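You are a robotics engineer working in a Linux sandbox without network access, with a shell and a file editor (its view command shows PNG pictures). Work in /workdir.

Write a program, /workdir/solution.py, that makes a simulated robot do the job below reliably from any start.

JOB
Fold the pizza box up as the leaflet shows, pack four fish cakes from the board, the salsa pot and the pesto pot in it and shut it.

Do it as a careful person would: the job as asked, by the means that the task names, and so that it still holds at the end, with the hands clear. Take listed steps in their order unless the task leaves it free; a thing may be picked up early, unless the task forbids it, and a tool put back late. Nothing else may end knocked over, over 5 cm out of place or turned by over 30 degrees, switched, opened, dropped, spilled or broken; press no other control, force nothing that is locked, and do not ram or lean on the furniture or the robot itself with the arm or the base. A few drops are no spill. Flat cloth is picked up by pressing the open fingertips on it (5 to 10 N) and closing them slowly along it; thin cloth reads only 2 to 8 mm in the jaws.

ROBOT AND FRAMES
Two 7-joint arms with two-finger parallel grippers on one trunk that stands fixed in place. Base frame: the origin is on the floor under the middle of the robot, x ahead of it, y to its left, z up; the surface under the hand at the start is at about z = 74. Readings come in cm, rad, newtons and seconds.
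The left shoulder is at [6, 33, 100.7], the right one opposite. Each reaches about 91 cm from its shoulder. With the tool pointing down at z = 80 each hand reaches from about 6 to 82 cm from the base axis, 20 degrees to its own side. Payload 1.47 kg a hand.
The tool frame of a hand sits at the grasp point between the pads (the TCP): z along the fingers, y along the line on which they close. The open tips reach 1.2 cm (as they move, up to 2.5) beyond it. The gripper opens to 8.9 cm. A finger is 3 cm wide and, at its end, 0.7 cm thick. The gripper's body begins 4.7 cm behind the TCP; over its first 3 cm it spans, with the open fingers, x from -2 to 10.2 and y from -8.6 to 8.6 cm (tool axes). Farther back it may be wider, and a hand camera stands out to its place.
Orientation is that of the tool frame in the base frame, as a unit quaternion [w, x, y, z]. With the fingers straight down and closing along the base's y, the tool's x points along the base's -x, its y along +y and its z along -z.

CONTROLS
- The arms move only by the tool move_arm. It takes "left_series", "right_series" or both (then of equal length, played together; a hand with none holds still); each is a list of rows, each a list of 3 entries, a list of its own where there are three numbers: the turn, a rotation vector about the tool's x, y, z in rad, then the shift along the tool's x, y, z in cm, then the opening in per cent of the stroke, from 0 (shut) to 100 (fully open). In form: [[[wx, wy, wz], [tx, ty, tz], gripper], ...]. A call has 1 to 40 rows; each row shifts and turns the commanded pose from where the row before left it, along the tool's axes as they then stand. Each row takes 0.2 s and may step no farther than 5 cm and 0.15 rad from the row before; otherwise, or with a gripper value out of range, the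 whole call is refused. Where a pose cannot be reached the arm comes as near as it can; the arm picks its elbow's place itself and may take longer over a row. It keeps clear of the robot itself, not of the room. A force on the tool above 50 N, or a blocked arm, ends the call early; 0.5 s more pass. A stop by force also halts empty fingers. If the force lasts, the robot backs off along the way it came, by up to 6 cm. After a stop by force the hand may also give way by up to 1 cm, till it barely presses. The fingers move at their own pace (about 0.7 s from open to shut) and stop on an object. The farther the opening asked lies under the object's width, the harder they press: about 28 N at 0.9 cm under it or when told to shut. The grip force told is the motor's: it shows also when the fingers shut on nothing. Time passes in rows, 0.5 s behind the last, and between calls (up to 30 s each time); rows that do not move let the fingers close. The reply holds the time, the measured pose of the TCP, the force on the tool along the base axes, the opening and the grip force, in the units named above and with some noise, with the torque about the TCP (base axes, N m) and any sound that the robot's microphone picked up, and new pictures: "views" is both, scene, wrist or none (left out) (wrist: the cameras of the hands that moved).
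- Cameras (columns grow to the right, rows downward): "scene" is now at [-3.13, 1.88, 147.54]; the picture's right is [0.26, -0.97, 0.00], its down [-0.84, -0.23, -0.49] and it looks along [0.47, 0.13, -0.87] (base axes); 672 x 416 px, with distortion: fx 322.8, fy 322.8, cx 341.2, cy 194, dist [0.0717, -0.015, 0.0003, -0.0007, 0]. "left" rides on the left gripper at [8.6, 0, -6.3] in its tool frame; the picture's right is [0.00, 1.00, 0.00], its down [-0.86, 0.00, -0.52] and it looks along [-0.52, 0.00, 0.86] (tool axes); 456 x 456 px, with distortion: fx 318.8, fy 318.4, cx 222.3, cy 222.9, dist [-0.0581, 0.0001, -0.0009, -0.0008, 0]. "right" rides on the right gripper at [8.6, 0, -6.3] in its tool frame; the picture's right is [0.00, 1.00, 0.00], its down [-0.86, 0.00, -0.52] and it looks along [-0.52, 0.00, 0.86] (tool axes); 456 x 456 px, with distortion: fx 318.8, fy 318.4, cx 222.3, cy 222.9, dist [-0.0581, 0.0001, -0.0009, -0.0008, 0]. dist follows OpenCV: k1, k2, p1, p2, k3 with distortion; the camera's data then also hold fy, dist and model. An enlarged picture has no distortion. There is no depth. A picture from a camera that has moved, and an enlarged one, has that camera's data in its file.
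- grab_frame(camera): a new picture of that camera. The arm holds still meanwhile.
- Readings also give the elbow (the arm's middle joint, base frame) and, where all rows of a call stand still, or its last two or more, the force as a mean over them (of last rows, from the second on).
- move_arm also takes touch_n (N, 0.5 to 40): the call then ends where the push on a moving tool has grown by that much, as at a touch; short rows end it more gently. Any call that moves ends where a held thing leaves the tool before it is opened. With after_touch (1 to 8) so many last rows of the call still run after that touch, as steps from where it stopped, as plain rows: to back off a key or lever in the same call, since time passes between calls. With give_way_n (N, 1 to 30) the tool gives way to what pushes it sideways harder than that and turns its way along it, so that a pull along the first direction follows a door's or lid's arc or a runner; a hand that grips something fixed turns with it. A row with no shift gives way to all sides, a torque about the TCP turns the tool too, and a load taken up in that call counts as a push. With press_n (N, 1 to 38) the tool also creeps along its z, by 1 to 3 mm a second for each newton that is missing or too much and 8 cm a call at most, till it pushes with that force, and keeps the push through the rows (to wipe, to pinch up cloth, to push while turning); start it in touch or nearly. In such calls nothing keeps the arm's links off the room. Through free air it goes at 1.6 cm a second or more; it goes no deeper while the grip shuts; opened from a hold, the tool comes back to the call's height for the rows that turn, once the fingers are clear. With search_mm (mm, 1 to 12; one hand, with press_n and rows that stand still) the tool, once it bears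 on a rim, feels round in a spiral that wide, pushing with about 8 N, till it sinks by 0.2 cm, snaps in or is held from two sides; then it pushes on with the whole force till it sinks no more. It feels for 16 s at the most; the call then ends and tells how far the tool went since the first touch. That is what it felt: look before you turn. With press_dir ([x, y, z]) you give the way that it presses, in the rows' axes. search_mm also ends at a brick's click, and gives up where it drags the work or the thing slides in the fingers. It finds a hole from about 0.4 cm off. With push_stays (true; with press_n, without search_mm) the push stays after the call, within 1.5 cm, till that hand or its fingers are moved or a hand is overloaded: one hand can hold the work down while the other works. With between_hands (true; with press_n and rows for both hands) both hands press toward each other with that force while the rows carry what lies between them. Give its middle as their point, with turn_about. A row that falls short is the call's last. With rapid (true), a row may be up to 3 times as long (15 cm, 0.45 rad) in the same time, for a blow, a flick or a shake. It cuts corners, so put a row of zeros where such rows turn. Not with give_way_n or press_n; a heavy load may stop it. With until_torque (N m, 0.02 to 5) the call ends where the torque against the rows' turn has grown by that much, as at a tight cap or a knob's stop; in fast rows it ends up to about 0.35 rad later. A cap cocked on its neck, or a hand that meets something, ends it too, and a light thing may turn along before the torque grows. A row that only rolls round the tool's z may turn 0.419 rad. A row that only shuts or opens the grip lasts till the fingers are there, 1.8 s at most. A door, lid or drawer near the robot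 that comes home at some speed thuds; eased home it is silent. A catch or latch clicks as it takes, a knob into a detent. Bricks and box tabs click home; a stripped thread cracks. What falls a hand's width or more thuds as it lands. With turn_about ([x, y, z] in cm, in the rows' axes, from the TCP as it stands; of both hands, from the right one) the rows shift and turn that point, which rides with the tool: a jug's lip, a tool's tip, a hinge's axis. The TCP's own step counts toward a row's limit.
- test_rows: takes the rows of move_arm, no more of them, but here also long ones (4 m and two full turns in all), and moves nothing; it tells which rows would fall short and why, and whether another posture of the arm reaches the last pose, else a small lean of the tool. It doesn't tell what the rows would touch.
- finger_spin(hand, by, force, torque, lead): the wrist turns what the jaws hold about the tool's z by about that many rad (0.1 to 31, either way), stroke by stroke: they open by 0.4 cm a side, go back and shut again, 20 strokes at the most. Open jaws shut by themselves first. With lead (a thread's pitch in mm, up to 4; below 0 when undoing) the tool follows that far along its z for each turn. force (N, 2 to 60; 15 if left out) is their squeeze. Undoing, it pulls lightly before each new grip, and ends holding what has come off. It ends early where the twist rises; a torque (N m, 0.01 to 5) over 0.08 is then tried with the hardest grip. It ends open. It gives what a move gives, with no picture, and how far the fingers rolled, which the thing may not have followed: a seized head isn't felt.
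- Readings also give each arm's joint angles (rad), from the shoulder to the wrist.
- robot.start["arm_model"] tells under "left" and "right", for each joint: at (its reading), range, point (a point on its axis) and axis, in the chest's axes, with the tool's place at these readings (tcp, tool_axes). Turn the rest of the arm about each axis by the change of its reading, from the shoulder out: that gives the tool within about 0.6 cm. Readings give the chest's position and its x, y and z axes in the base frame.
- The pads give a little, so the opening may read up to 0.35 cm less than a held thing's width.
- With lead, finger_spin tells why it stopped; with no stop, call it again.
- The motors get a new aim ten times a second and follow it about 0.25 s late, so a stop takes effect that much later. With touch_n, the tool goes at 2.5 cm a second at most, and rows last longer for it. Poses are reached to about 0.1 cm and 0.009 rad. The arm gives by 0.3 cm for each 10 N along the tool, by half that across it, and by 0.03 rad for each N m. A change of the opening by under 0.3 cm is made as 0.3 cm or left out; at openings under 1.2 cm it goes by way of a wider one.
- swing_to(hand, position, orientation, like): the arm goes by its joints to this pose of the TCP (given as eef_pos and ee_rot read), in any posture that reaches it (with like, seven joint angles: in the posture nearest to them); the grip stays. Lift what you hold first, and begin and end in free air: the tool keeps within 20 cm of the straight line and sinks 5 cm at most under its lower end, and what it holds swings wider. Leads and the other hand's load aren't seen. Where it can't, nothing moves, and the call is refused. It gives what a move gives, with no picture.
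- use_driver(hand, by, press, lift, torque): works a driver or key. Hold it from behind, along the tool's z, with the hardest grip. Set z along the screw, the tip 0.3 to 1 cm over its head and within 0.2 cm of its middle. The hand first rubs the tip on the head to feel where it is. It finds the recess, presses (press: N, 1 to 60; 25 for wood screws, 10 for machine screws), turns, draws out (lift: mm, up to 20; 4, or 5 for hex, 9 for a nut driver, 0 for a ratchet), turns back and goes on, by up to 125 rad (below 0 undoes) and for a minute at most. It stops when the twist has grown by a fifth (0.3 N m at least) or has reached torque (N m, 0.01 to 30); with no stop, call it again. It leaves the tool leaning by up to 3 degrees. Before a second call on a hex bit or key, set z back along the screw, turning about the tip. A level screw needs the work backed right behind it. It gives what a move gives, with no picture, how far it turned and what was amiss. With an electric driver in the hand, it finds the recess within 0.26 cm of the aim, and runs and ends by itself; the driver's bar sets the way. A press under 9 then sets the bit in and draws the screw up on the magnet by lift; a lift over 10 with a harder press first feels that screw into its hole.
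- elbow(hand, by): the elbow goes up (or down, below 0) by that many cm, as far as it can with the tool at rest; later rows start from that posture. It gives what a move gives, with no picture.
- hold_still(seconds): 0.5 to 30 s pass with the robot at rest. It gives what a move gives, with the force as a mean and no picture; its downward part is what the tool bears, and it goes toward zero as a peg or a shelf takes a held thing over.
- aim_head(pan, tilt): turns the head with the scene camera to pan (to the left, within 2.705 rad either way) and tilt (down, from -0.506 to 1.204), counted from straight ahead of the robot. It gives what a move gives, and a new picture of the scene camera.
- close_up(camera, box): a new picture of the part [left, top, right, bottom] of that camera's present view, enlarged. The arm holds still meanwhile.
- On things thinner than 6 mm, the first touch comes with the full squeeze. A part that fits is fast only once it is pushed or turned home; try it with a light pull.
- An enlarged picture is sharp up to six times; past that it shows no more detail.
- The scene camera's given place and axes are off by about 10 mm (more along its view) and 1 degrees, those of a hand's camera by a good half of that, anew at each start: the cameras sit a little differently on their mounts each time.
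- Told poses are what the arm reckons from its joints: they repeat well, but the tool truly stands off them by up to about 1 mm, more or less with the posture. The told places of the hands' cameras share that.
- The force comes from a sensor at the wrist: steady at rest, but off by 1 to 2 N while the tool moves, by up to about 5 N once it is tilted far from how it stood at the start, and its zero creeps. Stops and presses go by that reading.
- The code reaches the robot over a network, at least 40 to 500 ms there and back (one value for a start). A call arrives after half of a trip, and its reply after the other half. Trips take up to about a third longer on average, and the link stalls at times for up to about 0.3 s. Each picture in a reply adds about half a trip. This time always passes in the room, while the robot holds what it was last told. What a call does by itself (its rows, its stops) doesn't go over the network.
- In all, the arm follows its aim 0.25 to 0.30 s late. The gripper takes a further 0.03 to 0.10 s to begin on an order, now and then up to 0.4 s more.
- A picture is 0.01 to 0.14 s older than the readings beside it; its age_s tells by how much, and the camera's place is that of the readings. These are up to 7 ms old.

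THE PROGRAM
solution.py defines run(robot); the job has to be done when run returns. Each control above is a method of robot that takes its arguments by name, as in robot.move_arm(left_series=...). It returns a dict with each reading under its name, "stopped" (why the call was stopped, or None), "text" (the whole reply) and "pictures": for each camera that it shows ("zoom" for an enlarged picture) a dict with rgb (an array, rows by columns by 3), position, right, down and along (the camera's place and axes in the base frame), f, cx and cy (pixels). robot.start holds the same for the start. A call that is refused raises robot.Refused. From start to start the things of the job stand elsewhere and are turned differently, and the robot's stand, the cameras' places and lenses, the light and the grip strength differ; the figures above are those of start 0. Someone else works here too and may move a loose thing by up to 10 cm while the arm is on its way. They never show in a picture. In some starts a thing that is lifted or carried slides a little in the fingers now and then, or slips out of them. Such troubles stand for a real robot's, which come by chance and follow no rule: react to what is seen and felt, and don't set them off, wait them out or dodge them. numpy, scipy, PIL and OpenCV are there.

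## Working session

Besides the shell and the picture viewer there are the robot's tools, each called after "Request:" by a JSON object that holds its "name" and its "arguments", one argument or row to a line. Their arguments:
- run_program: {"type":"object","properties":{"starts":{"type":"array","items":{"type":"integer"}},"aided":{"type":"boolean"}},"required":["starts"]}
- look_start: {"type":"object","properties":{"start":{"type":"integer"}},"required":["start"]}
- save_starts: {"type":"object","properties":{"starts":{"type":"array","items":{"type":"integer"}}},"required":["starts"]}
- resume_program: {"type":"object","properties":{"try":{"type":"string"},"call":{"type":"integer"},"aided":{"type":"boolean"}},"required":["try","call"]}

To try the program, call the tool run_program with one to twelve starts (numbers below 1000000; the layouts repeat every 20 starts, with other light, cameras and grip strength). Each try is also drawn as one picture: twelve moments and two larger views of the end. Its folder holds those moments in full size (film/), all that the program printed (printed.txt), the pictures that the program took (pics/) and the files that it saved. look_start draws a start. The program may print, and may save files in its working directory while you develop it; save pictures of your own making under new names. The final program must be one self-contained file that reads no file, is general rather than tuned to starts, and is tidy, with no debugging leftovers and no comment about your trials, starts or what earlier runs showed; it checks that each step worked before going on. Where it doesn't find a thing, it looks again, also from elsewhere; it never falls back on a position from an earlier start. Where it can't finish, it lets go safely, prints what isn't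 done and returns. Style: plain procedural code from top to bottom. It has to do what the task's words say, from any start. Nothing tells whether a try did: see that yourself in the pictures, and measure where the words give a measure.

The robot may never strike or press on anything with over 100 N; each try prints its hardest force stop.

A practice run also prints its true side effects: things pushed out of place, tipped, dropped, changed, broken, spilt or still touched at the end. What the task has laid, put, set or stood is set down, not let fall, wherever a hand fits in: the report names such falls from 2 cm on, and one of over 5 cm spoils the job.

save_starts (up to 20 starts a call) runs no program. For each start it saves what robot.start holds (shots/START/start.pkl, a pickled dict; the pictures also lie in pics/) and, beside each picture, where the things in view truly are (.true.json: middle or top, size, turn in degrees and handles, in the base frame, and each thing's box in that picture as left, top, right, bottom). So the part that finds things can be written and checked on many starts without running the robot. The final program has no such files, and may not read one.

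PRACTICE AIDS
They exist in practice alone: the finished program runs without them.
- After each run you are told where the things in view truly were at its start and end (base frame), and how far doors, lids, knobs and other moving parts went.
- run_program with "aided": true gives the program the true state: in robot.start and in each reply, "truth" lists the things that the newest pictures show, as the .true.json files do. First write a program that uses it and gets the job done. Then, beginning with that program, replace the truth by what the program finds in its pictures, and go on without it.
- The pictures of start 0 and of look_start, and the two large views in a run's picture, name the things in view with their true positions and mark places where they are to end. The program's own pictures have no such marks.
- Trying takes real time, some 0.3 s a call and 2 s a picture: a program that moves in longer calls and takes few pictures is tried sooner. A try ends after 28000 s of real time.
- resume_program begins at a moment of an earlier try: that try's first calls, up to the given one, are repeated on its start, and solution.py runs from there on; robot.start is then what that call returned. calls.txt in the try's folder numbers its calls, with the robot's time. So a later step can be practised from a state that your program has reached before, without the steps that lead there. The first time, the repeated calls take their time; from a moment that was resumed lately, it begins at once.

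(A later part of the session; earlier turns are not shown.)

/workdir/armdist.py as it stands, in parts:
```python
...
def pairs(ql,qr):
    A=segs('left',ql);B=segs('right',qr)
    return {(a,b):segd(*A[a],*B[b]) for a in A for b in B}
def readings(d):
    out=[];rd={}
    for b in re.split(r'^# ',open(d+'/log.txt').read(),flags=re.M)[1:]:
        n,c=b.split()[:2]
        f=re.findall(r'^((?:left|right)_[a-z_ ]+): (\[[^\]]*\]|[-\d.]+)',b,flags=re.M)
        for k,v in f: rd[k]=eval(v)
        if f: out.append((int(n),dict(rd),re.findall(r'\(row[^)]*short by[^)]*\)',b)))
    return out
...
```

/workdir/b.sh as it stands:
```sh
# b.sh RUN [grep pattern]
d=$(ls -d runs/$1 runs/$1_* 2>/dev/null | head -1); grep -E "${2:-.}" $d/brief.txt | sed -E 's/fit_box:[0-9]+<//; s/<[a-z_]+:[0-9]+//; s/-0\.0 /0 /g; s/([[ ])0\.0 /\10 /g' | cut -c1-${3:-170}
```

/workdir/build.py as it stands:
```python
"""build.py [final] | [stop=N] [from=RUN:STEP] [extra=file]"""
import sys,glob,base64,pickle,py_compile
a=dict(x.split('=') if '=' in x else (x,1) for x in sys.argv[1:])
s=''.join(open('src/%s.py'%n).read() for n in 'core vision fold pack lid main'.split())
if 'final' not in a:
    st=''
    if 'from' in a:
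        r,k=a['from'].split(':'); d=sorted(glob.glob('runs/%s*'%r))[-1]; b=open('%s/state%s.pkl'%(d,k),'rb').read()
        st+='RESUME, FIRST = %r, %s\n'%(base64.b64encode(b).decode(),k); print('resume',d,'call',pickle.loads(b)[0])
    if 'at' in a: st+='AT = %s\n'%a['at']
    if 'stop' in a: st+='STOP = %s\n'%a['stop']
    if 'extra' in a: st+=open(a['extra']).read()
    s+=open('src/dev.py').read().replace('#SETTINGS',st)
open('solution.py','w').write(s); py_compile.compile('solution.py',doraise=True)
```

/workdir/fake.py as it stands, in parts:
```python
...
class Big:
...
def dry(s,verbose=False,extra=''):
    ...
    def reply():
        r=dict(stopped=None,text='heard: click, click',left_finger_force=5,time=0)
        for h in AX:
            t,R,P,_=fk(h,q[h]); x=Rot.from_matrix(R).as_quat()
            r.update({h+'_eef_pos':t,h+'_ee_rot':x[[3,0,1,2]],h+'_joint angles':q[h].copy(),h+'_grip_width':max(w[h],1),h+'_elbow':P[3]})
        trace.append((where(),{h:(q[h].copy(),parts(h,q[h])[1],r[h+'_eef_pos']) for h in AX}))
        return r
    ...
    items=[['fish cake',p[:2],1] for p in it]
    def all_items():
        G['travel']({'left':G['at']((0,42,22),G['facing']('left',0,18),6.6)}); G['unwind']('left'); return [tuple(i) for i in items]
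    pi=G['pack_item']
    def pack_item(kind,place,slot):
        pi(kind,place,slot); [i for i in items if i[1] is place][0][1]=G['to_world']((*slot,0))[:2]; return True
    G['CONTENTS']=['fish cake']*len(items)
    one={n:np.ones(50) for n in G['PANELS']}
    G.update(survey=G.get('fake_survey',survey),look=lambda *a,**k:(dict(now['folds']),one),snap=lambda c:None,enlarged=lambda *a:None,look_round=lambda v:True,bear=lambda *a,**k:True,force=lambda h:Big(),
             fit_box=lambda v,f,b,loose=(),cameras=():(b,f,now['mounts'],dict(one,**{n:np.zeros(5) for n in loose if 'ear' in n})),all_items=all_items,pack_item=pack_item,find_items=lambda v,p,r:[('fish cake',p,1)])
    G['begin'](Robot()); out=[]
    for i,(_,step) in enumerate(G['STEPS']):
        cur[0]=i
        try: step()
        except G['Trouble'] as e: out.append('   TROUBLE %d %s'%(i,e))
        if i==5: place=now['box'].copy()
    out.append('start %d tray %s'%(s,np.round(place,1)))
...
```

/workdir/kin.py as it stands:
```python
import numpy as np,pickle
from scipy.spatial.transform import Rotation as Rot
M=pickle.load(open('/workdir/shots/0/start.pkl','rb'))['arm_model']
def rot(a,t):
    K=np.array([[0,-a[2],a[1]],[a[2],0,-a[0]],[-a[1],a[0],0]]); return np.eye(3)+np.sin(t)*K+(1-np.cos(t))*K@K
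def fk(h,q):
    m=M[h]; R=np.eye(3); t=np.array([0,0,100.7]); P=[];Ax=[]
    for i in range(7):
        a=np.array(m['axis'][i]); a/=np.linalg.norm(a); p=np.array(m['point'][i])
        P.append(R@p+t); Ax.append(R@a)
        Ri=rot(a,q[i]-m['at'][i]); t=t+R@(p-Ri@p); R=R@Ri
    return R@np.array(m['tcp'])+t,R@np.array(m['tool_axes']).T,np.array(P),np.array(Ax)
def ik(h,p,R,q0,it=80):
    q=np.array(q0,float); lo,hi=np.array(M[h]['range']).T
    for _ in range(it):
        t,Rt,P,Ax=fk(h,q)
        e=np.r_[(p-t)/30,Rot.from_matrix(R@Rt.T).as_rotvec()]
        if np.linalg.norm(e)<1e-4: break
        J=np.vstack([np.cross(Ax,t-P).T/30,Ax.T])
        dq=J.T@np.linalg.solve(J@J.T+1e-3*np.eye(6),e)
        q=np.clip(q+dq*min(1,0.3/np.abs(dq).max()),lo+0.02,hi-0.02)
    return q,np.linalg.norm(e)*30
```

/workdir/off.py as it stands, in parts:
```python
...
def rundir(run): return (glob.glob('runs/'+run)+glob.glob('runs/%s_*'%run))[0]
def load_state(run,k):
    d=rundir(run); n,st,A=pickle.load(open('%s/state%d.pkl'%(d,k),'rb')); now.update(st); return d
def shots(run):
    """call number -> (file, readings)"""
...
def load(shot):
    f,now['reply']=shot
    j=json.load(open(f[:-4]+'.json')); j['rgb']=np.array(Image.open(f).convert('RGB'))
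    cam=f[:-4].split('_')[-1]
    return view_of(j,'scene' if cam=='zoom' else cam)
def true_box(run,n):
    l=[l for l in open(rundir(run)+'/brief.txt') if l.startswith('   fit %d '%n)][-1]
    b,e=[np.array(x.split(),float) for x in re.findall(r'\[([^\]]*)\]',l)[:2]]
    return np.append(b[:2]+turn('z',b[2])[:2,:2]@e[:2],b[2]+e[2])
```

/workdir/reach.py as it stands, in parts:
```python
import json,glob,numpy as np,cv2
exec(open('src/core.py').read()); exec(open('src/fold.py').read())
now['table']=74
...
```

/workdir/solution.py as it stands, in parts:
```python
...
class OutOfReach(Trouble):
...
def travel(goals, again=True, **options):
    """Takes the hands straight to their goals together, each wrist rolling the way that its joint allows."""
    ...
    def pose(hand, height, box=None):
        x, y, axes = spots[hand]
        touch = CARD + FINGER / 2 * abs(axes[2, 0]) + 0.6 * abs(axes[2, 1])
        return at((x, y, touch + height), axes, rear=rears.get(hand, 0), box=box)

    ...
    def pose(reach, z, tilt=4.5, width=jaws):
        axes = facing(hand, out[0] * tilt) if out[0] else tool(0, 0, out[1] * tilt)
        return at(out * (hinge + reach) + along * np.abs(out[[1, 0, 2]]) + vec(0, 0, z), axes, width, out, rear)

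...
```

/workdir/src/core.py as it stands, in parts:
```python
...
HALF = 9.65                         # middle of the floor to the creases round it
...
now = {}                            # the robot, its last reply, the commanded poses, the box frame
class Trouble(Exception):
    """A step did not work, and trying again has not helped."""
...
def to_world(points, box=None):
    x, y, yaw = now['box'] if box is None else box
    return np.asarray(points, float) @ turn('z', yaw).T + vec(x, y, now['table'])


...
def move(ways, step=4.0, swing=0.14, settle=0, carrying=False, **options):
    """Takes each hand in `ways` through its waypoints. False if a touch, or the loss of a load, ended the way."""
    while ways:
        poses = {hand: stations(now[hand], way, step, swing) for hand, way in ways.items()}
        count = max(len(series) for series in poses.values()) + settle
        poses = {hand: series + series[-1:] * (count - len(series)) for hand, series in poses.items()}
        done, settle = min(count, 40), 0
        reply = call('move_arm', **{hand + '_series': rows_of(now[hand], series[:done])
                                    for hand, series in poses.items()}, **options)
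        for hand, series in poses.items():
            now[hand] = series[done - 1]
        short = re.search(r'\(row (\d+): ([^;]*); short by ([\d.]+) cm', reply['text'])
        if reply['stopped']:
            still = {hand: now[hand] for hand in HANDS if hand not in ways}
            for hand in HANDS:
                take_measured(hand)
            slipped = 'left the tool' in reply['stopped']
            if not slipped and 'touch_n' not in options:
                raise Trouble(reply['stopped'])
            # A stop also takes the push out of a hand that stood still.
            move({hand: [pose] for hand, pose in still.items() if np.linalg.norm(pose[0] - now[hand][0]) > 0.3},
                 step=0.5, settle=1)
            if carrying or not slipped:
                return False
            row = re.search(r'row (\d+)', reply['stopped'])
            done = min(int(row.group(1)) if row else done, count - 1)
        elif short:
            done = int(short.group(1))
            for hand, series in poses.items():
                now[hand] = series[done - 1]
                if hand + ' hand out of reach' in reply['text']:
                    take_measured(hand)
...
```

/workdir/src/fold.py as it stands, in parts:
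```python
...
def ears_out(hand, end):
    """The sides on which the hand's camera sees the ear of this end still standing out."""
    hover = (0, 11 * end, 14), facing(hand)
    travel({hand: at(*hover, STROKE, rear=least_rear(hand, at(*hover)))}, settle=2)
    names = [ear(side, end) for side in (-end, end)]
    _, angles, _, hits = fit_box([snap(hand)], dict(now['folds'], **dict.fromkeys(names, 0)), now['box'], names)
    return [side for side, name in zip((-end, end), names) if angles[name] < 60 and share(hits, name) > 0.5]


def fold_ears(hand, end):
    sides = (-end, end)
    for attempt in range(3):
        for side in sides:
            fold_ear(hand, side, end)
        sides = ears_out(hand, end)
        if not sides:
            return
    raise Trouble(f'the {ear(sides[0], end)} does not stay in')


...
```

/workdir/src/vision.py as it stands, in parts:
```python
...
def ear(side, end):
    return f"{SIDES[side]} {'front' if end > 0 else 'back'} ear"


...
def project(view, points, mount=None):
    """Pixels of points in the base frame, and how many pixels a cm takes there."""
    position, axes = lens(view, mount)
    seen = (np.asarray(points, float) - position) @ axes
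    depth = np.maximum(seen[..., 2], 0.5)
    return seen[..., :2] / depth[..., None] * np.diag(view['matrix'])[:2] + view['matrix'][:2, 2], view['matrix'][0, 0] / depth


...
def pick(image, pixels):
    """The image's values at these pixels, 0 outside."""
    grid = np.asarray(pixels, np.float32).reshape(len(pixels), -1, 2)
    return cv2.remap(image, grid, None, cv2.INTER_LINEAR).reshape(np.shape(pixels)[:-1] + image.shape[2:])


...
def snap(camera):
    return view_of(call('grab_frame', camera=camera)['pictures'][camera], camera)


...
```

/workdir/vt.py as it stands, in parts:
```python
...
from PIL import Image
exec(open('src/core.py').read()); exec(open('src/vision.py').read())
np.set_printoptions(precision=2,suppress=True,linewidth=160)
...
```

View /workdir/pics/m.png

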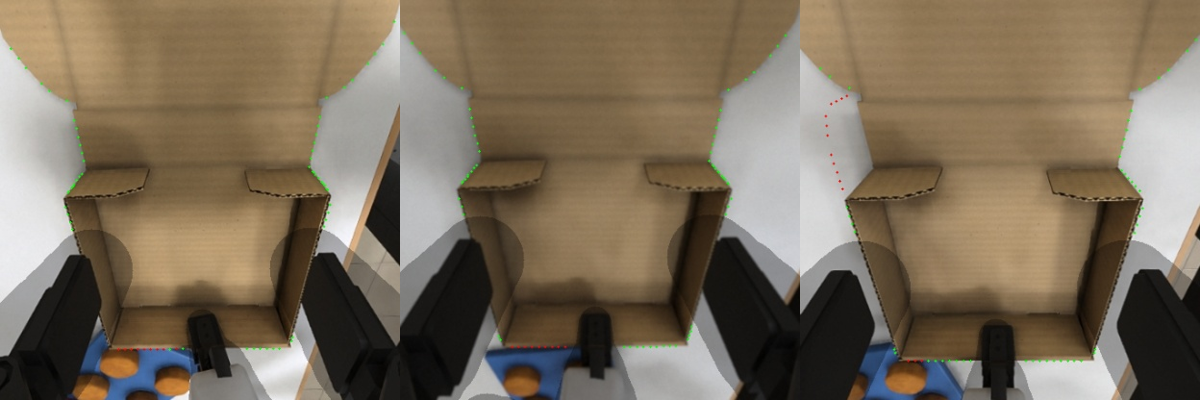

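```bash
cd /workdir && sh b.sh 078_start1 "^11[6-9] |^12[0-9] |^130 " 150 | cut -d' ' -f1,3-; grep -E "^# 12[2-9] |^# 130 " -A20 runs/078_start1/log.txt | grep -E "^#|right_contact|right_eef|right_joint" | cut -c1-100 | paste - - - - | cut -c1-230
```

```text
116 bear:233 R[0 -2.0 0.8] F[1.2 0.8 28.7] w0.0 g21.7 
118 fold_panel:757 L[0.1 16.2 8.3] F[0 -0.2 0.1] w8.8 g0.1 
119 fold_panel:761 L[0 16.2 0.4] F[-0.7 0.1 3.5] w8.9 g1.5 
120 fold_panel:763 L[0.1 15.0 0.3] F[-2.5 11.9 7.5] w8.9 g0.6 
121 bear:233 L[0.1 15.0 0.3] F[-2.2 12.7 5.1] w8.9 g1.7 R[0 -2.0 0.8] F[-0.2 0.1 33.7] w0.0 g21.8 
122 bear:233 L[0.1 15.0 0.3] F[-1.4 13.4 1.8] w8.9 g1.3 R[0 -2.1 0.8] F[-0.5 -0.1 34.5] w0.0 g22.0 
123 fold_panel:771 L[0 11.8 6.9] F[-0.2 -0.2 0.0] w8.9 g0.0 
124 fold_panel:774 L[0 15.9 1.8] F[-0.2 -0.1 0.0] w8.9 g0.1 
125 fold_panel:761 L[0 16.0 0.4] F[-1.2 -0.4 2.4] w8.9 g0.9 
126 bear:233 L[0 16.1 0.3] F[-0.9 0.1 3.5] w8.9 g1.5 
127 fold_panel:763 L[0.2 15.0 0.3] F[-1.9 12.2 8.7] w8.9 g1.3 
128 bear:233 L[0.2 14.9 0.3] F[-1.9 14.7 5.8] w8.9 g1.4 R[0 -2.0 0.8] F[0.5 -2.1 31.6] w0.0 g21.8 
129 bear:233 L[0.2 14.9 0.3] F[-0.9 13.8 1.8] w8.9 g1.5 R[0 -2.1 0.8] F[0.4 -2.3 31.7] w0.0 g21.5 
130 fold_panel:771 L[0.4 12.8 5.6] F[-0.2 -0.6 0.6] w8.8 g0.1 
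# 122 move_arm {} {'left_series': 3, 'right_series': 3}	right_eef_pos: [37.45, -22.27, 77.05]	right_contact_force: [-0.5, -0.3, 34.4]	right_joint angles: [0.103, -0.002, 0.103, 2.744, 0.984, 0.49, 0.867]
# 123 move_arm {} {'left_series': 10}	right_eef_pos: [37.45, -22.29, 77.05]	right_contact_force: [-0.5, -0.5, 34.5]	right_joint angles: [0.103, -0.002, 0.103, 2.744, 0.984, 0.49, 0.867]
# 124 move_arm {} {'left_series': 3}	right_eef_pos: [37.45, -22.29, 77.05]	right_contact_force: [-0.9, -0.6, 35.1]	right_joint angles: [0.103, -0.002, 0.103, 2.744, 0.984, 0.49, 0.867]
# 125 move_arm {} {'left_series': 7}	right_eef_pos: [37.45, -22.29, 77.05]	right_contact_force: [-0.6, -0.3, 34.5]	right_joint angles: [0.103, -0.002, 0.103, 2.744, 0.984, 0.49, 0.867]
# 126 move_arm {} {'left_series': 3}	right_eef_pos: [37.45, -22.29, 77.05]	right_contact_force: [-0.5, -0.4, 34.6]	right_joint angles: [0.103, -0.002, 0.103, 2.744, 0.984, 0.49, 0.867]
# 127 move_arm {} {'left_series': 6}	right_eef_pos: [37.45, -22.29, 77.05]	right_contact_force: [-0.3, -0.8, 34.2]	right_joint angles: [0.101, -0.002, 0.103, 2.744, 0.984, 0.49, 0.867]
# 128 move_arm {} {'left_series': 3, 'right_series': 3}	right_eef_pos: [37.45, -22.25, 77.07]	right_contact_force: [0.5, -2.1, 31.6]	right_joint angles: [0.103, -0.002, 0.103, 2.744, 0.983, 0.489, 0.869]
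# 129 move_arm {} {'left_series': 3, 'right_series': 3}	right_eef_pos: [37.45, -22.26, 77.07]	right_contact_force: [0.5, -2.4, 31.8]	right_joint angles: [0.103, -0.002, 0.103, 2.744, 0.983, 0.489, 0.871]
# 130 move_arm {} {'left_series': 10}	right_eef_pos: [37.46, -22.31, 77.12]	right_contact_force: [-0.2, 1.2, 2.7]	right_joint angles: [0.101, -0.005, 0.103, 2.745, 0.972, 0.492, 0.878]
```

```bash
cd /workdir && cat > att.py <<'E'
import sys,glob,re
for d in sum([sorted(glob.glob('runs/%s*'%a)) for a in sys.argv[1:]],[]):
    src=open(d+'/solution.py').read().split('\n')
    ln=lambda t:[i+1 for i,l in enumerate(src) if t in l][0]
    a,b,c=ln('(4, 2, 0.7, 0.2, -0.1)'),ln('travel({hand: pose(wide + 1, 8)})'),ln('(0.5, 0.9, 1.2, stroke)')
    out=[]
    for l in open(d+'/brief.txt'):
        m=re.match(r'\d+ t\d+ fold_panel:(\d+)',l)
        if m and int(m.group(1))==b: out.append(0)
        if m and int(m.group(1))==a: out[-1]+=1
    print(d[5:],out)
E
python3 att.py 076 077 078; grep -A22 "^# 130 " runs/078_start1/log.txt | cut -c1-200 | grep -v chest; sh b.sh 078_start6 "fold_front_wall|bear.*fold_panel" 150 | grep -A12 "step 3" | cut -d' ' -f1,3-
```

```text
076_start1 [2, 1, 2]
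076_start15 [2, 1, 2, 1, 2, 1]
076_start18 [2, 2, 2, 0]
076_start3 [1, 1, 2, 0]
076_start4 [2, 1, 2]
076_start5 [2, 3, 2]
077_start1 [2, 2]
077_start4 [2, 1]
078_start1 [2, 2, 2]
078_start4 [2, 1, 2]
078_start6 [2, 1, 2]
078_start8 [1, 1, 1]
# 130 move_arm {} {'left_series': 10}
time: 224.6
left_eef_pos: [37.88, -6.35, 80.78]
left_ee_rot: [0.035, 0.999, 0.004, 0.0]
left_contact_force: [-0.2, -0.6, 0.6]
left_ft_torque: [0.08, -0.06, 0.01]
left_grip_width: 8.84
left_finger_force: 0.1
left_joint angles: [0.281, 0.389, 0.607, 2.138, -0.288, 0.646, 1.084]
left_elbow: [19.7, 25.91, 126.19]
right_eef_pos: [37.46, -22.31, 77.12]
right_ee_rot: [-0.153, 0.694, -0.69, -0.137]
right_contact_force: [-0.2, 1.2, 2.7]
right_ft_torque: [-0.08, 0.07, 0.03]
right_grip_width: 0.0
right_finger_force: 20.8
right_joint angles: [0.101, -0.005, 0.103, 2.745, 0.972, 0.492, 0.878]
right_elbow: [11.0, -32.0, 130.0]
left joints allow a turn about the tool's z of: [4.712, -2.269]
head pan, tilt: [0.0, 0.998]
stops so far: 1, the hardest at 50 N
== 3 fold_front_wall call 90
91 rise:286 R[-0.9 -5.6 7.7] F[0.5 0.1 0.0] w0.0 g16.3 
98 fold_panel:757 L[0 16.2 8.3] F[0 -0.6 0.1] w8.8 g0.1 
99 fold_panel:761 L[0 16.2 0.3] F[-0.2 1.1 5.0] w8.9 g0.8 
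100 fold_panel:763 L[0.2 15.2 0.2] F[-1.1 14.3 8.9] w8.9 g0.6 
101 bear:233 L[0.2 15.2 0.3] F[-0.4 13.7 5.6] w8.9 g1.2 R[-0.1 -1.9 0.9] F[-0.8 -1.5 34.0] w0.0 g13.9 
102 bear:233 L[0.1 15.2 0.3] F[1.2 12.6 1.2] w8.9 g0.6 R[-0.1 -1.9 0.9] F[-0.8 -1.7 34.2] w0.0 g13.9 
103 fold_panel:771 L[0 12.0 6.7] F[0.1 -0.4 0.5] w8.8 g0.1 wt=3
104 fold_panel:774 L[0 16.1 1.7] F[0.7 -0.2 0.4] w8.8 g0.1 
105 fold_panel:761 L[0 16.1 0.3] F[-0.8 -0.1 4.1] w8.9 g0.9 
106 fold_panel:763 L[0.1 15.2 0.2] F[-2.9 15.0 10.1] w8.9 g0.9 
107 bear:233 L[0.1 15.2 0.3] F[-0.6 13.8 4.1] w8.9 g1.1 R[-0.1 -1.9 0.9] F[0.2 -3.5 31.3] w0.0 g14.2 
108 fold_panel:771 L[0.1 12.2 6.7] F[1.4 4.9 2.3] w8.9 g1.1 fw=25 iw=14 wt=23
```

```bash
cd /workdir && python3 - <<'E'
s=open('src/fold.py').read()
old=s[s.index("    names = [ear(side, end) for side in (-end, end)]"):s.index("def fold_ears(")]
s=s.replace(old,'''    view = snap(hand)
    return [side for side in (-end, end)
            if pick(view['warm'], project(view, to_world([(side * HALF, end * 12.2, 2.7)]))[0])[0] > 0.3]


''')
open('src/fold.py','w').write(s)
s=open('src/core.py').read()
s=s.replace('''            slipped = 'left the tool' in reply['stopped']
            if not slipped and 'touch_n' not in options:
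                raise Trouble(reply['stopped'])
''','''            jolted = not jolts and any(f'({hand} hand)' in reply['stopped'] for hand in still)
            slipped, jolts = 'left the tool' in reply['stopped'], jolts + jolted
            if not (slipped or jolted or 'touch_n' in options):
                raise Trouble(reply['stopped'])
''')
s=s.replace("            if carrying or not slipped:\n","            if carrying or not (slipped or jolted):\n")
s=s.replace('''ended the way."""
    while ways:''','''ended the way."""
    jolts = 0
    while ways:''')
open('src/core.py','w').write(s)
s=open('fake.py').read()
s=s.replace("G.update(survey=","eo=G['ears_out']; G['pick']=lambda *a:[0]; G['project']=lambda *a:[0]\n    G.update(survey=").replace("snap=lambda c:None","snap=lambda c:dict(warm=0)")
open('fake.py','w').write(s)
E
cat > t_ear.py <<'E'
from off import *
import off
for run in ('077_start1','077_start4','078_start4','078_start6','078_start8'):
    S=shots(run)
    for l in open(rundir(run)+'/brief.txt'):
        if l.startswith('   fit') and 'ears_out' in l:
            n=int(l.split()[1]); end=1 if 'nfe' in l else -1; load_state(run,2 if end>0 else 5); now['box']=true_box(run,n)
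            v=load(S[n]); print(run,n,end,pick(v['warm'],project(v,to_world([(s*HALF,end*12.2,2.7) for s in (1,-1)]))[0]).round(2))
E
python3 t_ear.py; python3 fake.py 0; python3 build.py
```

```text
077_start1 96 1 [0.64 0.8 ]
077_start1 112 1 [ 0.08 -0.  ]
077_start1 128 1 [0.08 0.  ]
077_start1 144 1 [ 0.08 -0.  ]
077_start4 82 1 [0.73 0.86]
077_start4 98 1 [ 0.09 -0.01]
077_start4 114 1 [ 0.08 -0.01]
077_start4 130 1 [ 0.08 -0.01]
078_start4 96 1 [ 0.08 -0.01]
078_start4 161 -1 [0.05 0.04]
078_start4 179 -1 [0.06 0.04]
078_start4 189 -1 [0.06 0.04]
078_start6 90 1 [ 0.06 -0.  ]
078_start6 168 -1 [0.05 0.01]
078_start6 186 -1 [0.04 0.  ]
078_start6 204 -1 [0.05 0.  ]
078_start8 99 1 [ 0.06 -0.  ]
078_start8 162 -1 [ 0.04 -0.  ]
078_start8 172 -1 [ 0.04 -0.  ]
078_start8 182 -1 [ 0.04 -0.  ]
start 0 tray [43. -4.  0.]
```

Request:
{"name": "run_program", "arguments": {
  "starts": [1,4,6,8],
  "aided": true
}}

```text
start 1: the program ran to its end; ended at 370 s after 191 calls; force stops 0; side effects: none; picture: runs/079_start1/film.png
truly, at the start (base frame, cm): pizza box middle [47.9, -19.7, 74.1], turned -159.0 degrees; fish cake middle [48.1, 16.7, 76.2], turned -106.0 degrees; pizza box inside top [47.9, -19.9, 74.3], turned -159.0 degrees; fish cake middle [36.8, 12.7, 76.2], turned -156.0 degrees; fish cake middle [40.6, 20.4, 76.2], turned -56.0 degrees; fish cake middle [44.3, 9.0, 76.2], turned 154.0 degrees; salsa pot middle [52.1, 24.8, 76.5], turned -26.0 degrees; pesto pot middle [44.5, 28.5, 76.5], turned -6.0 degrees; pizza box front wall middle [43.6, -8.4, 74.1], turned to -0.0 degrees (shut 90.0, open 0.0); pizza box wall top middle [42.7, -5.9, 74.1], turned to -0.0 degrees (shut 90.0, open 0.0); pizza box inner wall middle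 [41.7, -3.4, 74.1], turned to 0.0 degrees (shut 90.0, open 0.0); pizza box right front ear middle [32.3, -12.5, 74.1], turned to -0.0 degrees (shut 90.0, open 0.0); pizza box left front ear middle [54.8, -4.0, 74.1], turned to -0.0 degrees (shut 90.0, open 0.0); pizza box right side middle [36.6, -24.0, 74.1], turned to 0.0 degrees (shut 90.0, open 0.0); pizza box left side middle [59.2, -15.5, 74.1], turned to 0.0 degrees (shut 90.0, open 0.0); board middle [44.4, 18.7, 74.6], turned -26.0 degrees
truly, at the end (base frame, cm): pizza box middle [38.1, -20.3, 74.2], turned -179.0 degrees; fish cake middle [48.1, 16.7, 76.2], turned -106.0 degrees; pizza box inside top [38.1, -20.5, 74.3], turned -179.0 degrees; fish cake middle [36.8, 12.7, 76.2], turned -156.0 degrees; fish cake middle [40.6, 20.4, 76.2], turned -56.0 degrees; fish cake middle [44.3, 9.0, 76.2], turned 154.0 degrees; salsa pot middle [52.1, 24.8, 76.5], turned -26.0 degrees; pesto pot middle [44.5, 28.5, 76.5], turned -6.0 degrees; pizza box back wall middle [38.3, -32.4, 74.1], turned to -0.0 degrees (shut 90.0, open 0.0); pizza box right back ear middle [28.0, -32.5, 76.5], turned to -11.8 degrees (shut 90.0, open 0.0); pizza box left back ear middle [48.7, -32.0, 76.5], turned to -13.0 degrees (shut 90.0, open 0.0); pizza box lid middle [38.6, -44.0, 74.1], turned to 0.0 degrees (shut 90.0, open 0.0); pizza box right side middle [28.3, -20.6, 76.6], turned to 86.5 degrees (shut 90.0, open 0.0); pizza box left side middle [47.8, -20.1, 76.6], turned to 86.9 degrees (shut 90.0, open 0.0); pizza box right lid wing middle [27.6, -44.5, 74.2], turned to 0.1 degrees (shut 90.0, open 0.0); pizza box left lid wing middle [49.7, -44.0, 74.2], turned to 0.0 degrees (shut 90.0, open 0.0)
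truly, parts that move: pizza box front wall turns from 90 (shut) to 0 (open) degrees: -0 at the start, -0 to 90.6 on the way, 51.9 at the end; pizza box wall top turns from 90 (shut) to 0 (open) degrees: -0 at the start, -0.6 to 59.1 on the way, 31.7 at the end; pizza box inner wall turns from 90 (shut) to 0 (open) degrees: 0 at the start, -1.4 to 121.6 on the way, 72.2 at the end; pizza box right front ear turns from 90 (shut) to 0 (open) degrees: -0 at the start, -27.9 to 150 on the way, 84.6 at the end; pizza box left front ear turns from 90 (shut) to 0 (open) degrees: -0 at the start, -30.5 to 149.6 on the way, 85 at the end; pizza box right side turns from 90 (shut) to 0 (open) degrees: 0 at the start, 0 to 146.5 on the way, 86.5 at the end; pizza box left side turns from 90 (shut) to 0 (open) degrees: 0 at the start, 0 to 147.4 on the way, 86.9 at the end; pizza box right lid wing turns from 90 (shut) to 0 (open) degrees: 0 at the start, 0 to 0.1 on the way, 0.1 at the end
FAILED at 188 roll_inner_wall box[0.27 0.02 -0.11] fw=52 iw=72 lbe=-13 lfe=85 ls=87 rbe=-12 rfe=85 rs=87 wt=32
Stopped: the tabs did not click into their slots. Not done: roll the inner wall into its slots; fold the back ears in; fold the back wall up; fold the wings and the flap in; pack the box; shut the box
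t370 191 fw=52 iw=72 lbe=-13 lfe=85 ls=87 rbe=-12 rfe=85 rs=86 wt=32

start 4: the program ran to its end; ended at 523 s after 249 calls; force stops 0; side effects: none; picture: runs/079_start4/film.png
truly, at the start (base frame, cm): pizza box middle [50.4, -31.0, 74.1], turned -177.0 degrees; fish cake middle [55.0, 1.9, 76.2], turned -167.0 degrees; pizza box inside top [50.4, -31.2, 74.3], turned -177.0 degrees; fish cake middle [61.7, -3.2, 76.2], turned 143.0 degrees; fish cake middle [60.2, 8.7, 76.2], turned -67.0 degrees; fish cake middle [66.9, 3.6, 76.2], turned -117.0 degrees; salsa pot middle [72.4, 10.8, 76.5], turned -37.0 degrees; pesto pot middle [65.7, 15.8, 76.5], turned -17.0 degrees; pizza box back wall middle [51.0, -43.1, 74.1], turned to -0.0 degrees (shut 90.0, open 0.0); pizza box right side middle [38.3, -31.7, 74.1], turned to 0.0 degrees (shut 90.0, open 0.0); pizza box left side middle [62.4, -30.3, 74.1], turned to 0.0 degrees (shut 90.0, open 0.0); pizza box front wall middle [49.7, -18.9, 74.1], turned to -0.0 degrees (shut 90.0, open 0.0); pizza box right back ear middle [39.0, -43.7, 74.1], turned to 0.0 degrees (shut 90.0, open 0.0); pizza box wall top middle [49.6, -16.2, 74.1], turned to -0.0 degrees (shut 90.0, open 0.0); pizza box left back ear middle [63.1, -42.4, 74.1], turned to 0.0 degrees (shut 90.0, open 0.0); pizza box right front ear middle [37.7, -19.4, 74.1], turned to -0.0 degrees (shut 90.0, open 0.0)
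truly, at the end (base frame, cm): pizza box middle [53.1, -22.0, 74.1], turned 169.0 degrees; fish cake middle [55.0, 1.9, 76.2], turned -167.0 degrees; pizza box inside top [53.1, -22.2, 74.3], turned 169.0 degrees; fish cake middle [61.7, -3.2, 76.2], turned 143.0 degrees; fish cake middle [60.2, 8.7, 76.2], turned -67.0 degrees; fish cake middle [66.9, 3.6, 76.2], turned -117.0 degrees; pesto pot middle [65.7, 15.8, 76.5], turned -17.0 degrees; pizza box right back ear middle [44.5, -30.1, 76.5], turned to 86.5 degrees (shut 90.0, open 0.0); pizza box lid flap middle [46.7, -55.3, 80.7], turned to 0.4 degrees (shut 90.0, open 0.0); pizza box back wall middle [50.8, -33.8, 74.9], turned to 16.9 degrees (shut 90.0, open 0.0); pizza box left back ear middle [58.2, -32.5, 76.6], turned to 89.1 degrees (shut 90.0, open 0.0); pizza box right side middle [43.7, -20.2, 76.6], turned to 91.6 degrees (shut 90.0, open 0.0); pizza box right lid wing middle [39.9, -42.9, 79.8], turned to 95.3 degrees (shut 90.0, open 0.0); pizza box lid middle [48.7, -44.7, 77.9], turned to -2.2 degrees (shut 90.0, open 0.0); pizza box left side middle [62.6, -23.9, 76.6], turned to 89.0 degrees (shut 90.0, open 0.0); pizza box wall top middle [54.8, -12.8, 79.0], turned to 81.5 degrees (shut 90.0, open 0.0)
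truly, parts that move: pizza box back wall turns from 90 (shut) to 0 (open) degrees: -0 at the start, -0 to 36.4 on the way, 16.9 at the end; pizza box right side turns from 90 (shut) to 0 (open) degrees: 0 at the start, 0 to 143.6 on the way, 91.6 at the end; pizza box left side turns from 90 (shut) to 0 (open) degrees: 0 at the start, 0 to 146.7 on the way, 89 at the end; pizza box front wall turns from 90 (shut) to 0 (open) degrees: -0 at the start, -0 to 90.6 on the way, 89.5 at the end; pizza box right back ear turns from 90 (shut) to 0 (open) degrees: 0 at the start, -20.7 to 159.5 on the way, 86.5 at the end; pizza box wall top turns from 90 (shut) to 0 (open) degrees: -0 at the start, -0 to 98 on the way, 81.5 at the end; pizza box left back ear turns from 90 (shut) to 0 (open) degrees: 0 at the start, -27.9 to 153.7 on the way, 89.1 at the end; pizza box right front ear turns from 90 (shut) to 0 (open) degrees: -0 at the start, -20.7 to 152.7 on the way, 89.6 at the end
FAILED at 246 fold_wings_and_flap box[1.05 -1.53 -9.74] tilt16 bw=17 fw=90 iw=98 l=-2 lbe=89 lfe=90 llw=75 ls=89 rbe=86 rfe=90 rlw=95 rs=92 wt=82
Stopped: the flap would not come up. Not done: fold the wings and the flap in; pack the box; shut the box
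t523 249 bw=17 fw=90 iw=98 l=-2 lbe=89 lfe=90 llw=75 ls=89 rbe=86 rfe=90 rlw=95 rs=92 wt=82

start 6: the program ran to its end; ended at 652 s after 329 calls; force stops 0; side effects: fish cake was dropped, not set down; fish cake was let fall 6 cm into its place; picture: runs/079_start6/film.png
truly, at the start (base frame, cm): pizza box middle [39.8, -21.0, 74.1], turned -176.0 degrees; fish cake middle [44.7, 11.0, 76.2], turned -121.0 degrees; pizza box inside top [39.8, -21.2, 74.3], turned -176.0 degrees; fish cake middle [53.0, 12.3, 76.2], turned -171.0 degrees; fish cake middle [51.6, 20.8, 76.2], turned -71.0 degrees; fish cake middle [43.3, 19.5, 76.2], turned -21.0 degrees; salsa pot middle [50.2, 29.7, 76.5], turned 9.0 degrees; pesto pot middle [41.9, 28.4, 76.5], turned 29.0 degrees; pizza box front wall middle [38.9, -9.0, 74.1], turned to -0.0 degrees (shut 90.0, open 0.0); pizza box left front ear middle [50.9, -8.0, 74.1], turned to -0.0 degrees (shut 90.0, open 0.0); pizza box wall top middle [38.7, -6.3, 74.1], turned to -0.0 degrees (shut 90.0, open 0.0); pizza box left side middle [51.8, -20.2, 74.1], turned to 0.0 degrees (shut 90.0, open 0.0); pizza box inner wall middle [38.5, -3.6, 74.1], turned to 0.0 degrees (shut 90.0, open 0.0); pizza box right front ear middle [26.9, -9.7, 74.1], turned to -0.0 degrees (shut 90.0, open 0.0); pizza box right side middle [27.7, -21.9, 74.1], turned to 0.0 degrees (shut 90.0, open 0.0); pizza box back wall middle [40.6, -33.1, 74.1], turned to -0.0 degrees (shut 90.0, open 0.0)
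truly, at the end (base frame, cm): pizza box middle [42.9, -10.1, 74.1], turned 180.0 degrees; salsa pot middle [39.0, -5.1, 76.4], turned 12.0 degrees; pizza box wall top middle [42.9, -0.8, 79.0], turned to 81.2 degrees (shut 90.0, open 0.0); pizza box front wall middle [42.9, -0.5, 76.6], turned to 89.5 degrees (shut 90.0, open 0.0); pizza box inner wall middle [42.9, -1.2, 76.7], turned to 97.8 degrees (shut 90.0, open 0.0); pizza box lid flap middle [42.9, -1.6, 76.9], turned to 86.9 degrees (shut 90.0, open 0.0); pizza box back wall middle [42.8, -19.9, 76.6], turned to 87.4 degrees (shut 90.0, open 0.0); pizza box right front ear middle [36.2, -0.8, 76.5], turned to 89.6 degrees (shut 90.0, open 0.0); board middle [47.4, 20.4, 74.6], turned 9.0 degrees; pizza box left back ear middle [49.8, -19.5, 76.6], turned to 89.6 degrees (shut 90.0, open 0.0); pizza box lid middle [42.9, -10.9, 78.9], turned to 92.7 degrees (shut 90.0, open 0.0); pizza box right lid wing middle [33.8, -10.5, 77.1], turned to 94.8 degrees (shut 90.0, open 0.0); pizza box left lid wing middle [52.1, -10.6, 77.0], turned to 90.0 degrees (shut 90.0, open 0.0); pizza box left side middle [52.5, -10.2, 76.6], turned to 89.2 degrees (shut 90.0, open 0.0); pizza box right side middle [33.2, -10.1, 76.6], turned to 91.1 degrees (shut 90.0, open 0.0); box leaflet middle [71.6, -39.1, 87.3], turned -108.0 degrees
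truly, parts that move: pizza box front wall turns from 90 (shut) to 0 (open) degrees: -0 at the start, -0 to 90.6 on the way, 89.5 at the end; pizza box left front ear turns from 90 (shut) to 0 (open) degrees: -0 at the start, -27.9 to 153.9 on the way, 89.6 at the end; pizza box wall top turns from 90 (shut) to 0 (open) degrees: -0 at the start, -0 to 98.8 on the way, 81.2 at the end; pizza box left side turns from 90 (shut) to 0 (open) degrees: 0 at the start, 0 to 146.7 on the way, 89.2 at the end; pizza box inner wall turns from 90 (shut) to 0 (open) degrees: 0 at the start, -4.5 to 109.3 on the way, 97.8 at the end; pizza box right front ear turns from 90 (shut) to 0 (open) degrees: -0 at the start, -24.1 to 152.7 on the way, 89.6 at the end; pizza box right side turns from 90 (shut) to 0 (open) degrees: 0 at the start, 0 to 144.8 on the way, 91.1 at the end; pizza box back wall turns from 90 (shut) to 0 (open) degrees: -0 at the start, -0 to 90.5 on the way, 87.4 at the end
The box is folded, packed and shut.
t652 329 bw=87 fw=90 iw=98 l=93 lbe=90 lf=87 lfe=90 llw=90 ls=89 rbe=90 rfe=90 rlw=96 rs=91 wt=81

start 8: the program ran to its end; ended at 611 s after 329 calls; force stops 1, the hardest at 50 N; side effects: none; picture: runs/079_start8/film.png
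truly, at the start (base frame, cm): pizza box middle [42.4, -19.0, 74.1], turned -158.0 degrees; fish cake middle [60.5, 20.9, 76.2], turned -66.0 degrees; pizza box inside top [42.5, -19.2, 74.3], turned -158.0 degrees; fish cake middle [54.5, 10.5, 76.2], turned -116.0 degrees; fish cake middle [52.4, 18.8, 76.2], turned -16.0 degrees; fish cake middle [62.6, 12.6, 76.2], turned -166.0 degrees; salsa pot middle [58.3, 29.6, 76.5], turned 14.0 degrees; pesto pot middle [50.2, 27.6, 76.5], turned 34.0 degrees; pizza box front wall middle [38.0, -7.8, 74.1], turned to -0.0 degrees (shut 90.0, open 0.0); pizza box left side middle [53.6, -14.5, 74.1], turned to 0.0 degrees (shut 90.0, open 0.0); pizza box wall top middle [37.0, -5.2, 74.1], turned to -0.0 degrees (shut 90.0, open 0.0); pizza box left front ear middle [49.1, -3.2, 74.1], turned to -0.0 degrees (shut 90.0, open 0.0); pizza box inner wall middle [36.0, -2.7, 74.1], turned to 0.0 degrees (shut 90.0, open 0.0); pizza box right side middle [31.2, -23.4, 74.1], turned to 0.0 degrees (shut 90.0, open 0.0); pizza box back wall middle [46.9, -30.2, 74.1], turned to -0.0 degrees (shut 90.0, open 0.0); pizza box right front ear middle [26.7, -12.1, 74.1], turned to -0.0 degrees (shut 90.0, open 0.0)
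truly, at the end (base frame, cm): pizza box middle [42.9, -8.8, 74.1], turned -180.0 degrees; salsa pot middle [39.0, -3.7, 75.6], turned 13.0 degrees; pizza box wall top middle [42.8, 0.6, 79.0], turned to 81.4 degrees (shut 90.0, open 0.0); pizza box front wall middle [42.8, 0.9, 76.6], turned to 89.5 degrees (shut 90.0, open 0.0); pizza box inner wall middle [42.8, 0.2, 76.7], turned to 97.7 degrees (shut 90.0, open 0.0); pizza box lid flap middle [42.8, -0.2, 77.0], turned to 87.0 degrees (shut 90.0, open 0.0); pizza box back wall middle [42.9, -18.5, 76.6], turned to 87.4 degrees (shut 90.0, open 0.0); pizza box left back ear middle [49.8, -18.1, 76.6], turned to 89.6 degrees (shut 90.0, open 0.0); board middle [56.4, 20.1, 74.6], turned 14.0 degrees; pizza box lid middle [42.9, -9.5, 78.9], turned to 92.7 degrees (shut 90.0, open 0.0); pizza box right lid wing middle [33.8, -9.2, 77.1], turned to 94.4 degrees (shut 90.0, open 0.0); pizza box left lid wing middle [52.1, -9.2, 77.1], turned to 89.9 degrees (shut 90.0, open 0.0); pizza box right side middle [33.3, -8.8, 76.6], turned to 91.5 degrees (shut 90.0, open 0.0); pizza box left side middle [52.5, -8.8, 76.6], turned to 89.2 degrees (shut 90.0, open 0.0)
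truly, parts that move: pizza box front wall turns from 90 (shut) to 0 (open) degrees: -0 at the start, -0 to 90.8 on the way, 89.5 at the end; pizza box left side turns from 90 (shut) to 0 (open) degrees: 0 at the start, 0 to 146.8 on the way, 89.2 at the end; pizza box wall top turns from 90 (shut) to 0 (open) degrees: -0 at the start, -0 to 98 on the way, 81.4 at the end; pizza box left front ear turns from 90 (shut) to 0 (open) degrees: -0 at the start, -27.9 to 151.4 on the way, 89.6 at the end; pizza box inner wall turns from 90 (shut) to 0 (open) degrees: 0 at the start, -2 to 109.1 on the way, 97.7 at the end; pizza box right side turns from 90 (shut) to 0 (open) degrees: 0 at the start, 0 to 145.8 on the way, 91.5 at the end; pizza box back wall turns from 90 (shut) to 0 (open) degrees: -0 at the start, -0.1 to 90.5 on the way, 87.4 at the end; pizza box right front ear turns from 90 (shut) to 0 (open) degrees: -0 at the start, -26.7 to 151.6 on the way, 89.6 at the end
  ! 117 fold_panel:779<fold_front_wall:868 stopped in row 10 (right hand): the force on the tool passed its limit at 50 N (the readings are from after the stop); the commanded pose is now the m
The box is folded, packed and shut.
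t610 329 bw=87 fw=90 iw=98 l=93 lbe=90 lf=87 lfe=90 llw=90 ls=89 rbe=90 rfe=90 rlw=95 rs=92 wt=81
```

```bash
cd /workdir && sh b.sh 079_start8 "^1(09|1[0-9]|2[0-3]) " 150 | cut -d' ' -f1,3-; python3 - <<'E'
from armdist import *
for d,ns in (('runs/079_start8',(116,117)),('runs/078_start1',(123,130))):
  for n,r,ev in readings(d):
    if n in ns:
        p=pairs(r['left_joint angles'],r['right_joint angles']); print(n,[(k,round(float(v),1)) for k,v in sorted(p.items(),key=lambda kv:kv[1])[:5]],r['right_joint angles'],r['right_contact_force'])
E
```

```text
109 bear:235 R[0.1 -2.0 0.9] F[1.4 0.2 28.0] w0.0 g22.0 
111 fold_panel:759 L[0 16.2 8.3] F[0.4 0.6 0.2] w8.9 g0.0 
112 fold_panel:763 L[0 16.2 0.4] F[-0.6 0.7 3.7] w8.9 g0.7 
113 fold_panel:765 L[0.1 15.2 0.3] F[-3.0 14.7 8.1] w8.9 g1.2 
114 bear:235 L[0.1 15.2 0.3] F[-0.7 12.7 4.7] w8.9 g0.9 R[0.1 -2.0 0.8] F[-0.4 -0.1 32.9] w0.0 g21.7 
115 fold_panel:773 L[0.1 12.4 6.8] F[0.7 6.7 3.1] w8.9 g1.6 fw=27 iw=14 wt=16
116 fold_panel:776 L[0 16.1 1.8] F[0.6 0.6 -0.1] w8.9 g0.0 fw=6 iw=-1 wt=1
117 fold_panel:779 L[0.1 13.9 4.0] F[0.6 1.6 -0.1] w8.9 g0.4 fw=18 iw=4 wt=6
118 fold_panel:779 R[0.1 -2.2 0.8] F[-1.0 -5.9 35.9] w0.0 g21.4 
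119 fold_panel:779 L[0 11.8 5.7] F[0.8 6.0 2.8] w8.9 g0.5 fw=25 iw=13 wt=18
120 fold_panel:787 L[0 10.9 7.0] F[0.7 3.3 1.3] w5.0 g1.5 fw=49 iw=10 lfe=83 ls=85 wt=16
121 fold_panel:795 L[-0.1 10.9 7.0] F[1.0 3.1 1.0] w5.0 g1.1 R[0.1 -2.2 0.8] F[-0.9 -5.9 35.9] w0.0 g22.2 
122 fold_panel:797 L[-0.1 16.2 8.3] F[0.5 0.6 0.3] w8.9 g0.1 fw=25 iw=1 lfe=81 wt=6
116 [(('hand', 'hand'), 19.2), (('cam', 'hand'), 21.3), (('flange', 'hand'), 22.3), (('hand', 'cam'), 23.0), (('cam', 'cam'), 23.1)] [-0.11, 0.127, 0.328, 2.594, 0.895, 0.469, 0.97] [-0.6, 0.0, 33.6]
117 [(('hand', 'hand'), 17.4), (('cam', 'hand'), 21.0), (('hand', 'cam'), 21.1), (('cam', 'cam'), 22.0), (('flange', 'hand'), 22.2)] [-0.108, 0.122, 0.325, 2.597, 0.885, 0.469, 0.981] [-2.1, -1.6, 4.7]
123 [(('hand', 'hand'), 15.7), (('hand', 'cam'), 18.3), (('hand', 'flange'), 19.3), (('cam', 'hand'), 19.4), (('cam', 'cam'), 19.6)] [0.103, -0.002, 0.103, 2.744, 0.984, 0.49, 0.867] [-0.5, -0.5, 34.5]
130 [(('hand', 'hand'), 16.5), (('hand', 'cam'), 19.5), (('cam', 'hand'), 19.8), (('cam', 'cam'), 20.3), (('hand', 'flange'), 20.4)] [0.101, -0.005, 0.103, 2.745, 0.972, 0.492, 0.878] [-0.2, 1.2, 2.7]
```

```bash
cd /workdir && sh b.sh 079_start1 "" 150 | sed -n '/step 3\|== 3/,/== done 4\|FAILED/p' | grep -v "bear:\|fit " | cut -d' ' -f1,3- | head -42
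```

```text
== 3 fold_front_wall call 112
113 rise:288 R[-0.9 -5.5 7.7] F[-0.1 -0.1 0.9] w0.0 g20.1 
114 press_down:679 L[-0.1 18.1 9.9] F[-0.1 -0.4 -0.3] w0.0 g22.7 R[0 -2.0 8.9] F[0.4 0.1 0.3] w0.0 g19.6 
116 press_down:683 R[0 -2.0 0.9] F[-7.3 0.2 21.5] w0.0 g21.7 
120 fold_panel:759 L[-0.1 16.3 8.3] F[-0.3 -0.1 -0.1] w8.9 g0.9 
121 fold_panel:763 L[0 16.3 0.4] F[-1.1 1.6 4.1] w8.9 g0.7 
122 fold_panel:765 L[0 15.0 0.3] F[-0.6 10.3 6.9] w8.9 g1.2 
124 fold_panel:773 L[-0.1 11.9 6.9] F[-0.2 -0.2 -0.1] w8.8 g0.0 fw=2
125 fold_panel:776 L[-0.1 16.1 1.8] F[-0.3 -0.2 -0.1] w8.8 g0.0 
126 fold_panel:763 L[0 16.1 0.4] F[-1.0 0.3 3.9] w8.9 g1.2 
127 fold_panel:765 L[0 15.0 0.3] F[-2.1 13.0 7.2] w8.9 g1.2 
130 fold_panel:773 L[0 12.0 6.8] F[-0.9 5.9 2.9] w8.9 g1.2 fw=26 iw=14 wt=20
131 fold_panel:776 L[0 16.0 1.9] F[-0.3 -0.3 0.1] w8.8 g0.1 fw=6 iw=-0 wt=5
132 fold_panel:779 L[0.1 11.5 5.7] F[0.2 3.5 1.0] w8.9 g0.7 fw=31 iw=11 wt=18
133 fold_panel:787 L[0 10.7 6.9] F[0.1 1.2 -1.2] w5.0 g0.5 fw=54 iw=8 lfe=84 ls=85 wt=14
134 fold_panel:795 L[0 10.7 6.9] F[0.1 1.2 -1.0] w5.0 g0.2 R[0 -2.0 0.8] F[-0.7 -2.0 34.1] w0.0 g21.6 
135 fold_panel:797 L[0 15.9 8.3] F[-0.1 -0.2 -0.1] w8.9 g0.1 fw=28 iw=1 lfe=81 wt=7
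== 3 t241 [38.3 -20.3 1.0] box[0.13 -0.31 0.01] fw=28 lbe=-13 lfe=81 ls=85 rbe=-12 rfe=84 rs=86 wt=7
== 4 roll_inner_wall call 135
137 crease_wall_top:885 L[0 9.9 6.1] F[-0.3 3.1 2.1] w0.3 g25.5 fw=84 iw=-1 lfe=88 ls=83 rfe=89 rs=85
138 crease_wall_top:886 L[0 14.6 1.1] F[-0.6 8.1 4.4] w0.3 g24.8 fw=1 iw=76 lfe=81 rfe=84 wt=28
139 crease_wall_top:887 L[0 14.6 1.1] F[-0.8 7.8 4.0] w0.3 g25.1 R[0 -2.0 0.8] F[-0.5 -2.2 33.8] w0.0 g21.8 
140 crease_wall_top:888 L[0 14.7 9.3] F[-0.2 -0.1 -0.1] w7.0 g0.0 fw=19 iw=43 wt=13
141 roll_inner_wall:904 L[0 15.7 6.4] F[-0.1 0.5 -0.2] w7.0 g0.1 
142 roll_inner_wall:905 L[0 8.0 7.4] F[-1.2 3.6 0.5] w7.1 g1.4 fw=81 lfe=88 rfe=88
143 roll_inner_wall:907 L[0 8.0 3.5] F[-0.2 0.1 3.4] w4.9 g1.6 fw=86 iw=76 wt=25
144 roll_inner_wall:908 L[0.2 8.0 2.2] F[-4.9 3.1 23.5] w3.0 g6.3 fw=91 iw=109 lfe=91 ls=85 rfe=91 wt=34
145 roll_inner_wall:911 L[0.3 8.9 1.9] F[2.9 -7.4 0.1] w1.6 g3.1 iw=121 lfe=90 ls=87 rfe=90 rs=87 wt=46
 ! 145 roll_inner_wall:911 stopped in row 9 (left hand): the held thing left the tool; the commanded pose is now the measured one
146 roll_inner_wall:911 R[0 -2.0 0.8] F[-2.4 1.0 35.6] w0.0 g21.5 
147 roll_inner_wall:911 L[0.1 8.9 1.8] F[4.2 -1.5 2.2] w1.6 g3.4 
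148 roll_inner_wall:912 L[0 9.2 1.3] F[-0.9 5.2 14.4] w0.9 g18.2 wt=59
149 roll_inner_wall:916 L[-0.2 9.2 1.2] F[-1.0 -2.7 -0.0] w3.1 g1.4 iw=117 wt=46
150 roll_inner_wall:917 L[0 9.2 6.0] F[-0.2 -0.5 1.0] w0.0 g22.7 fw=51 iw=81 lfe=85 rfe=84 wt=30
151 roll_inner_wall:918 L[-0.1 8.9 5.0] F[-1.4 -0.3 9.7] w0.0 g22.1 iw=91 lfe=88 ls=90 rfe=88 rs=90 wt=32
152 roll_inner_wall:919 L[-0.1 9.3 10.0] F[0.1 -0.5 -0.2] w0.0 g22.5 iw=72 lfe=85 ls=87 rfe=84 rs=87 wt=28
153 roll_inner_wall:904 L[0 15.6 6.4] F[-0.1 0.1 0.2] w7.0 g0.0 
154 roll_inner_wall:905 L[0 7.9 7.3] F[-0.9 2.2 0.7] w7.0 g1.0 fw=85 lfe=89 ls=85 rfe=89 rs=85
155 roll_inner_wall:907 L[-0.1 8.1 3.3] F[0.2 3.3 1.9] w5.0 g1.3 fw=79 iw=79 wt=30
156 roll_inner_wall:908 L[-0.2 8.3 0.9] F[0.2 -1.0 1.5] w3.0 g1.2 fw=89 iw=110 ls=87 rs=87 wt=42
 ! 156 roll_inner_wall:908 stopped in row 10 (left hand): the held thing left the tool; the commanded pose is now the measured one
157 roll_inner_wall:908 R[0 -2.0 0.9] F[-4.6 0.9 37.8] w0.0 g22.3 
```

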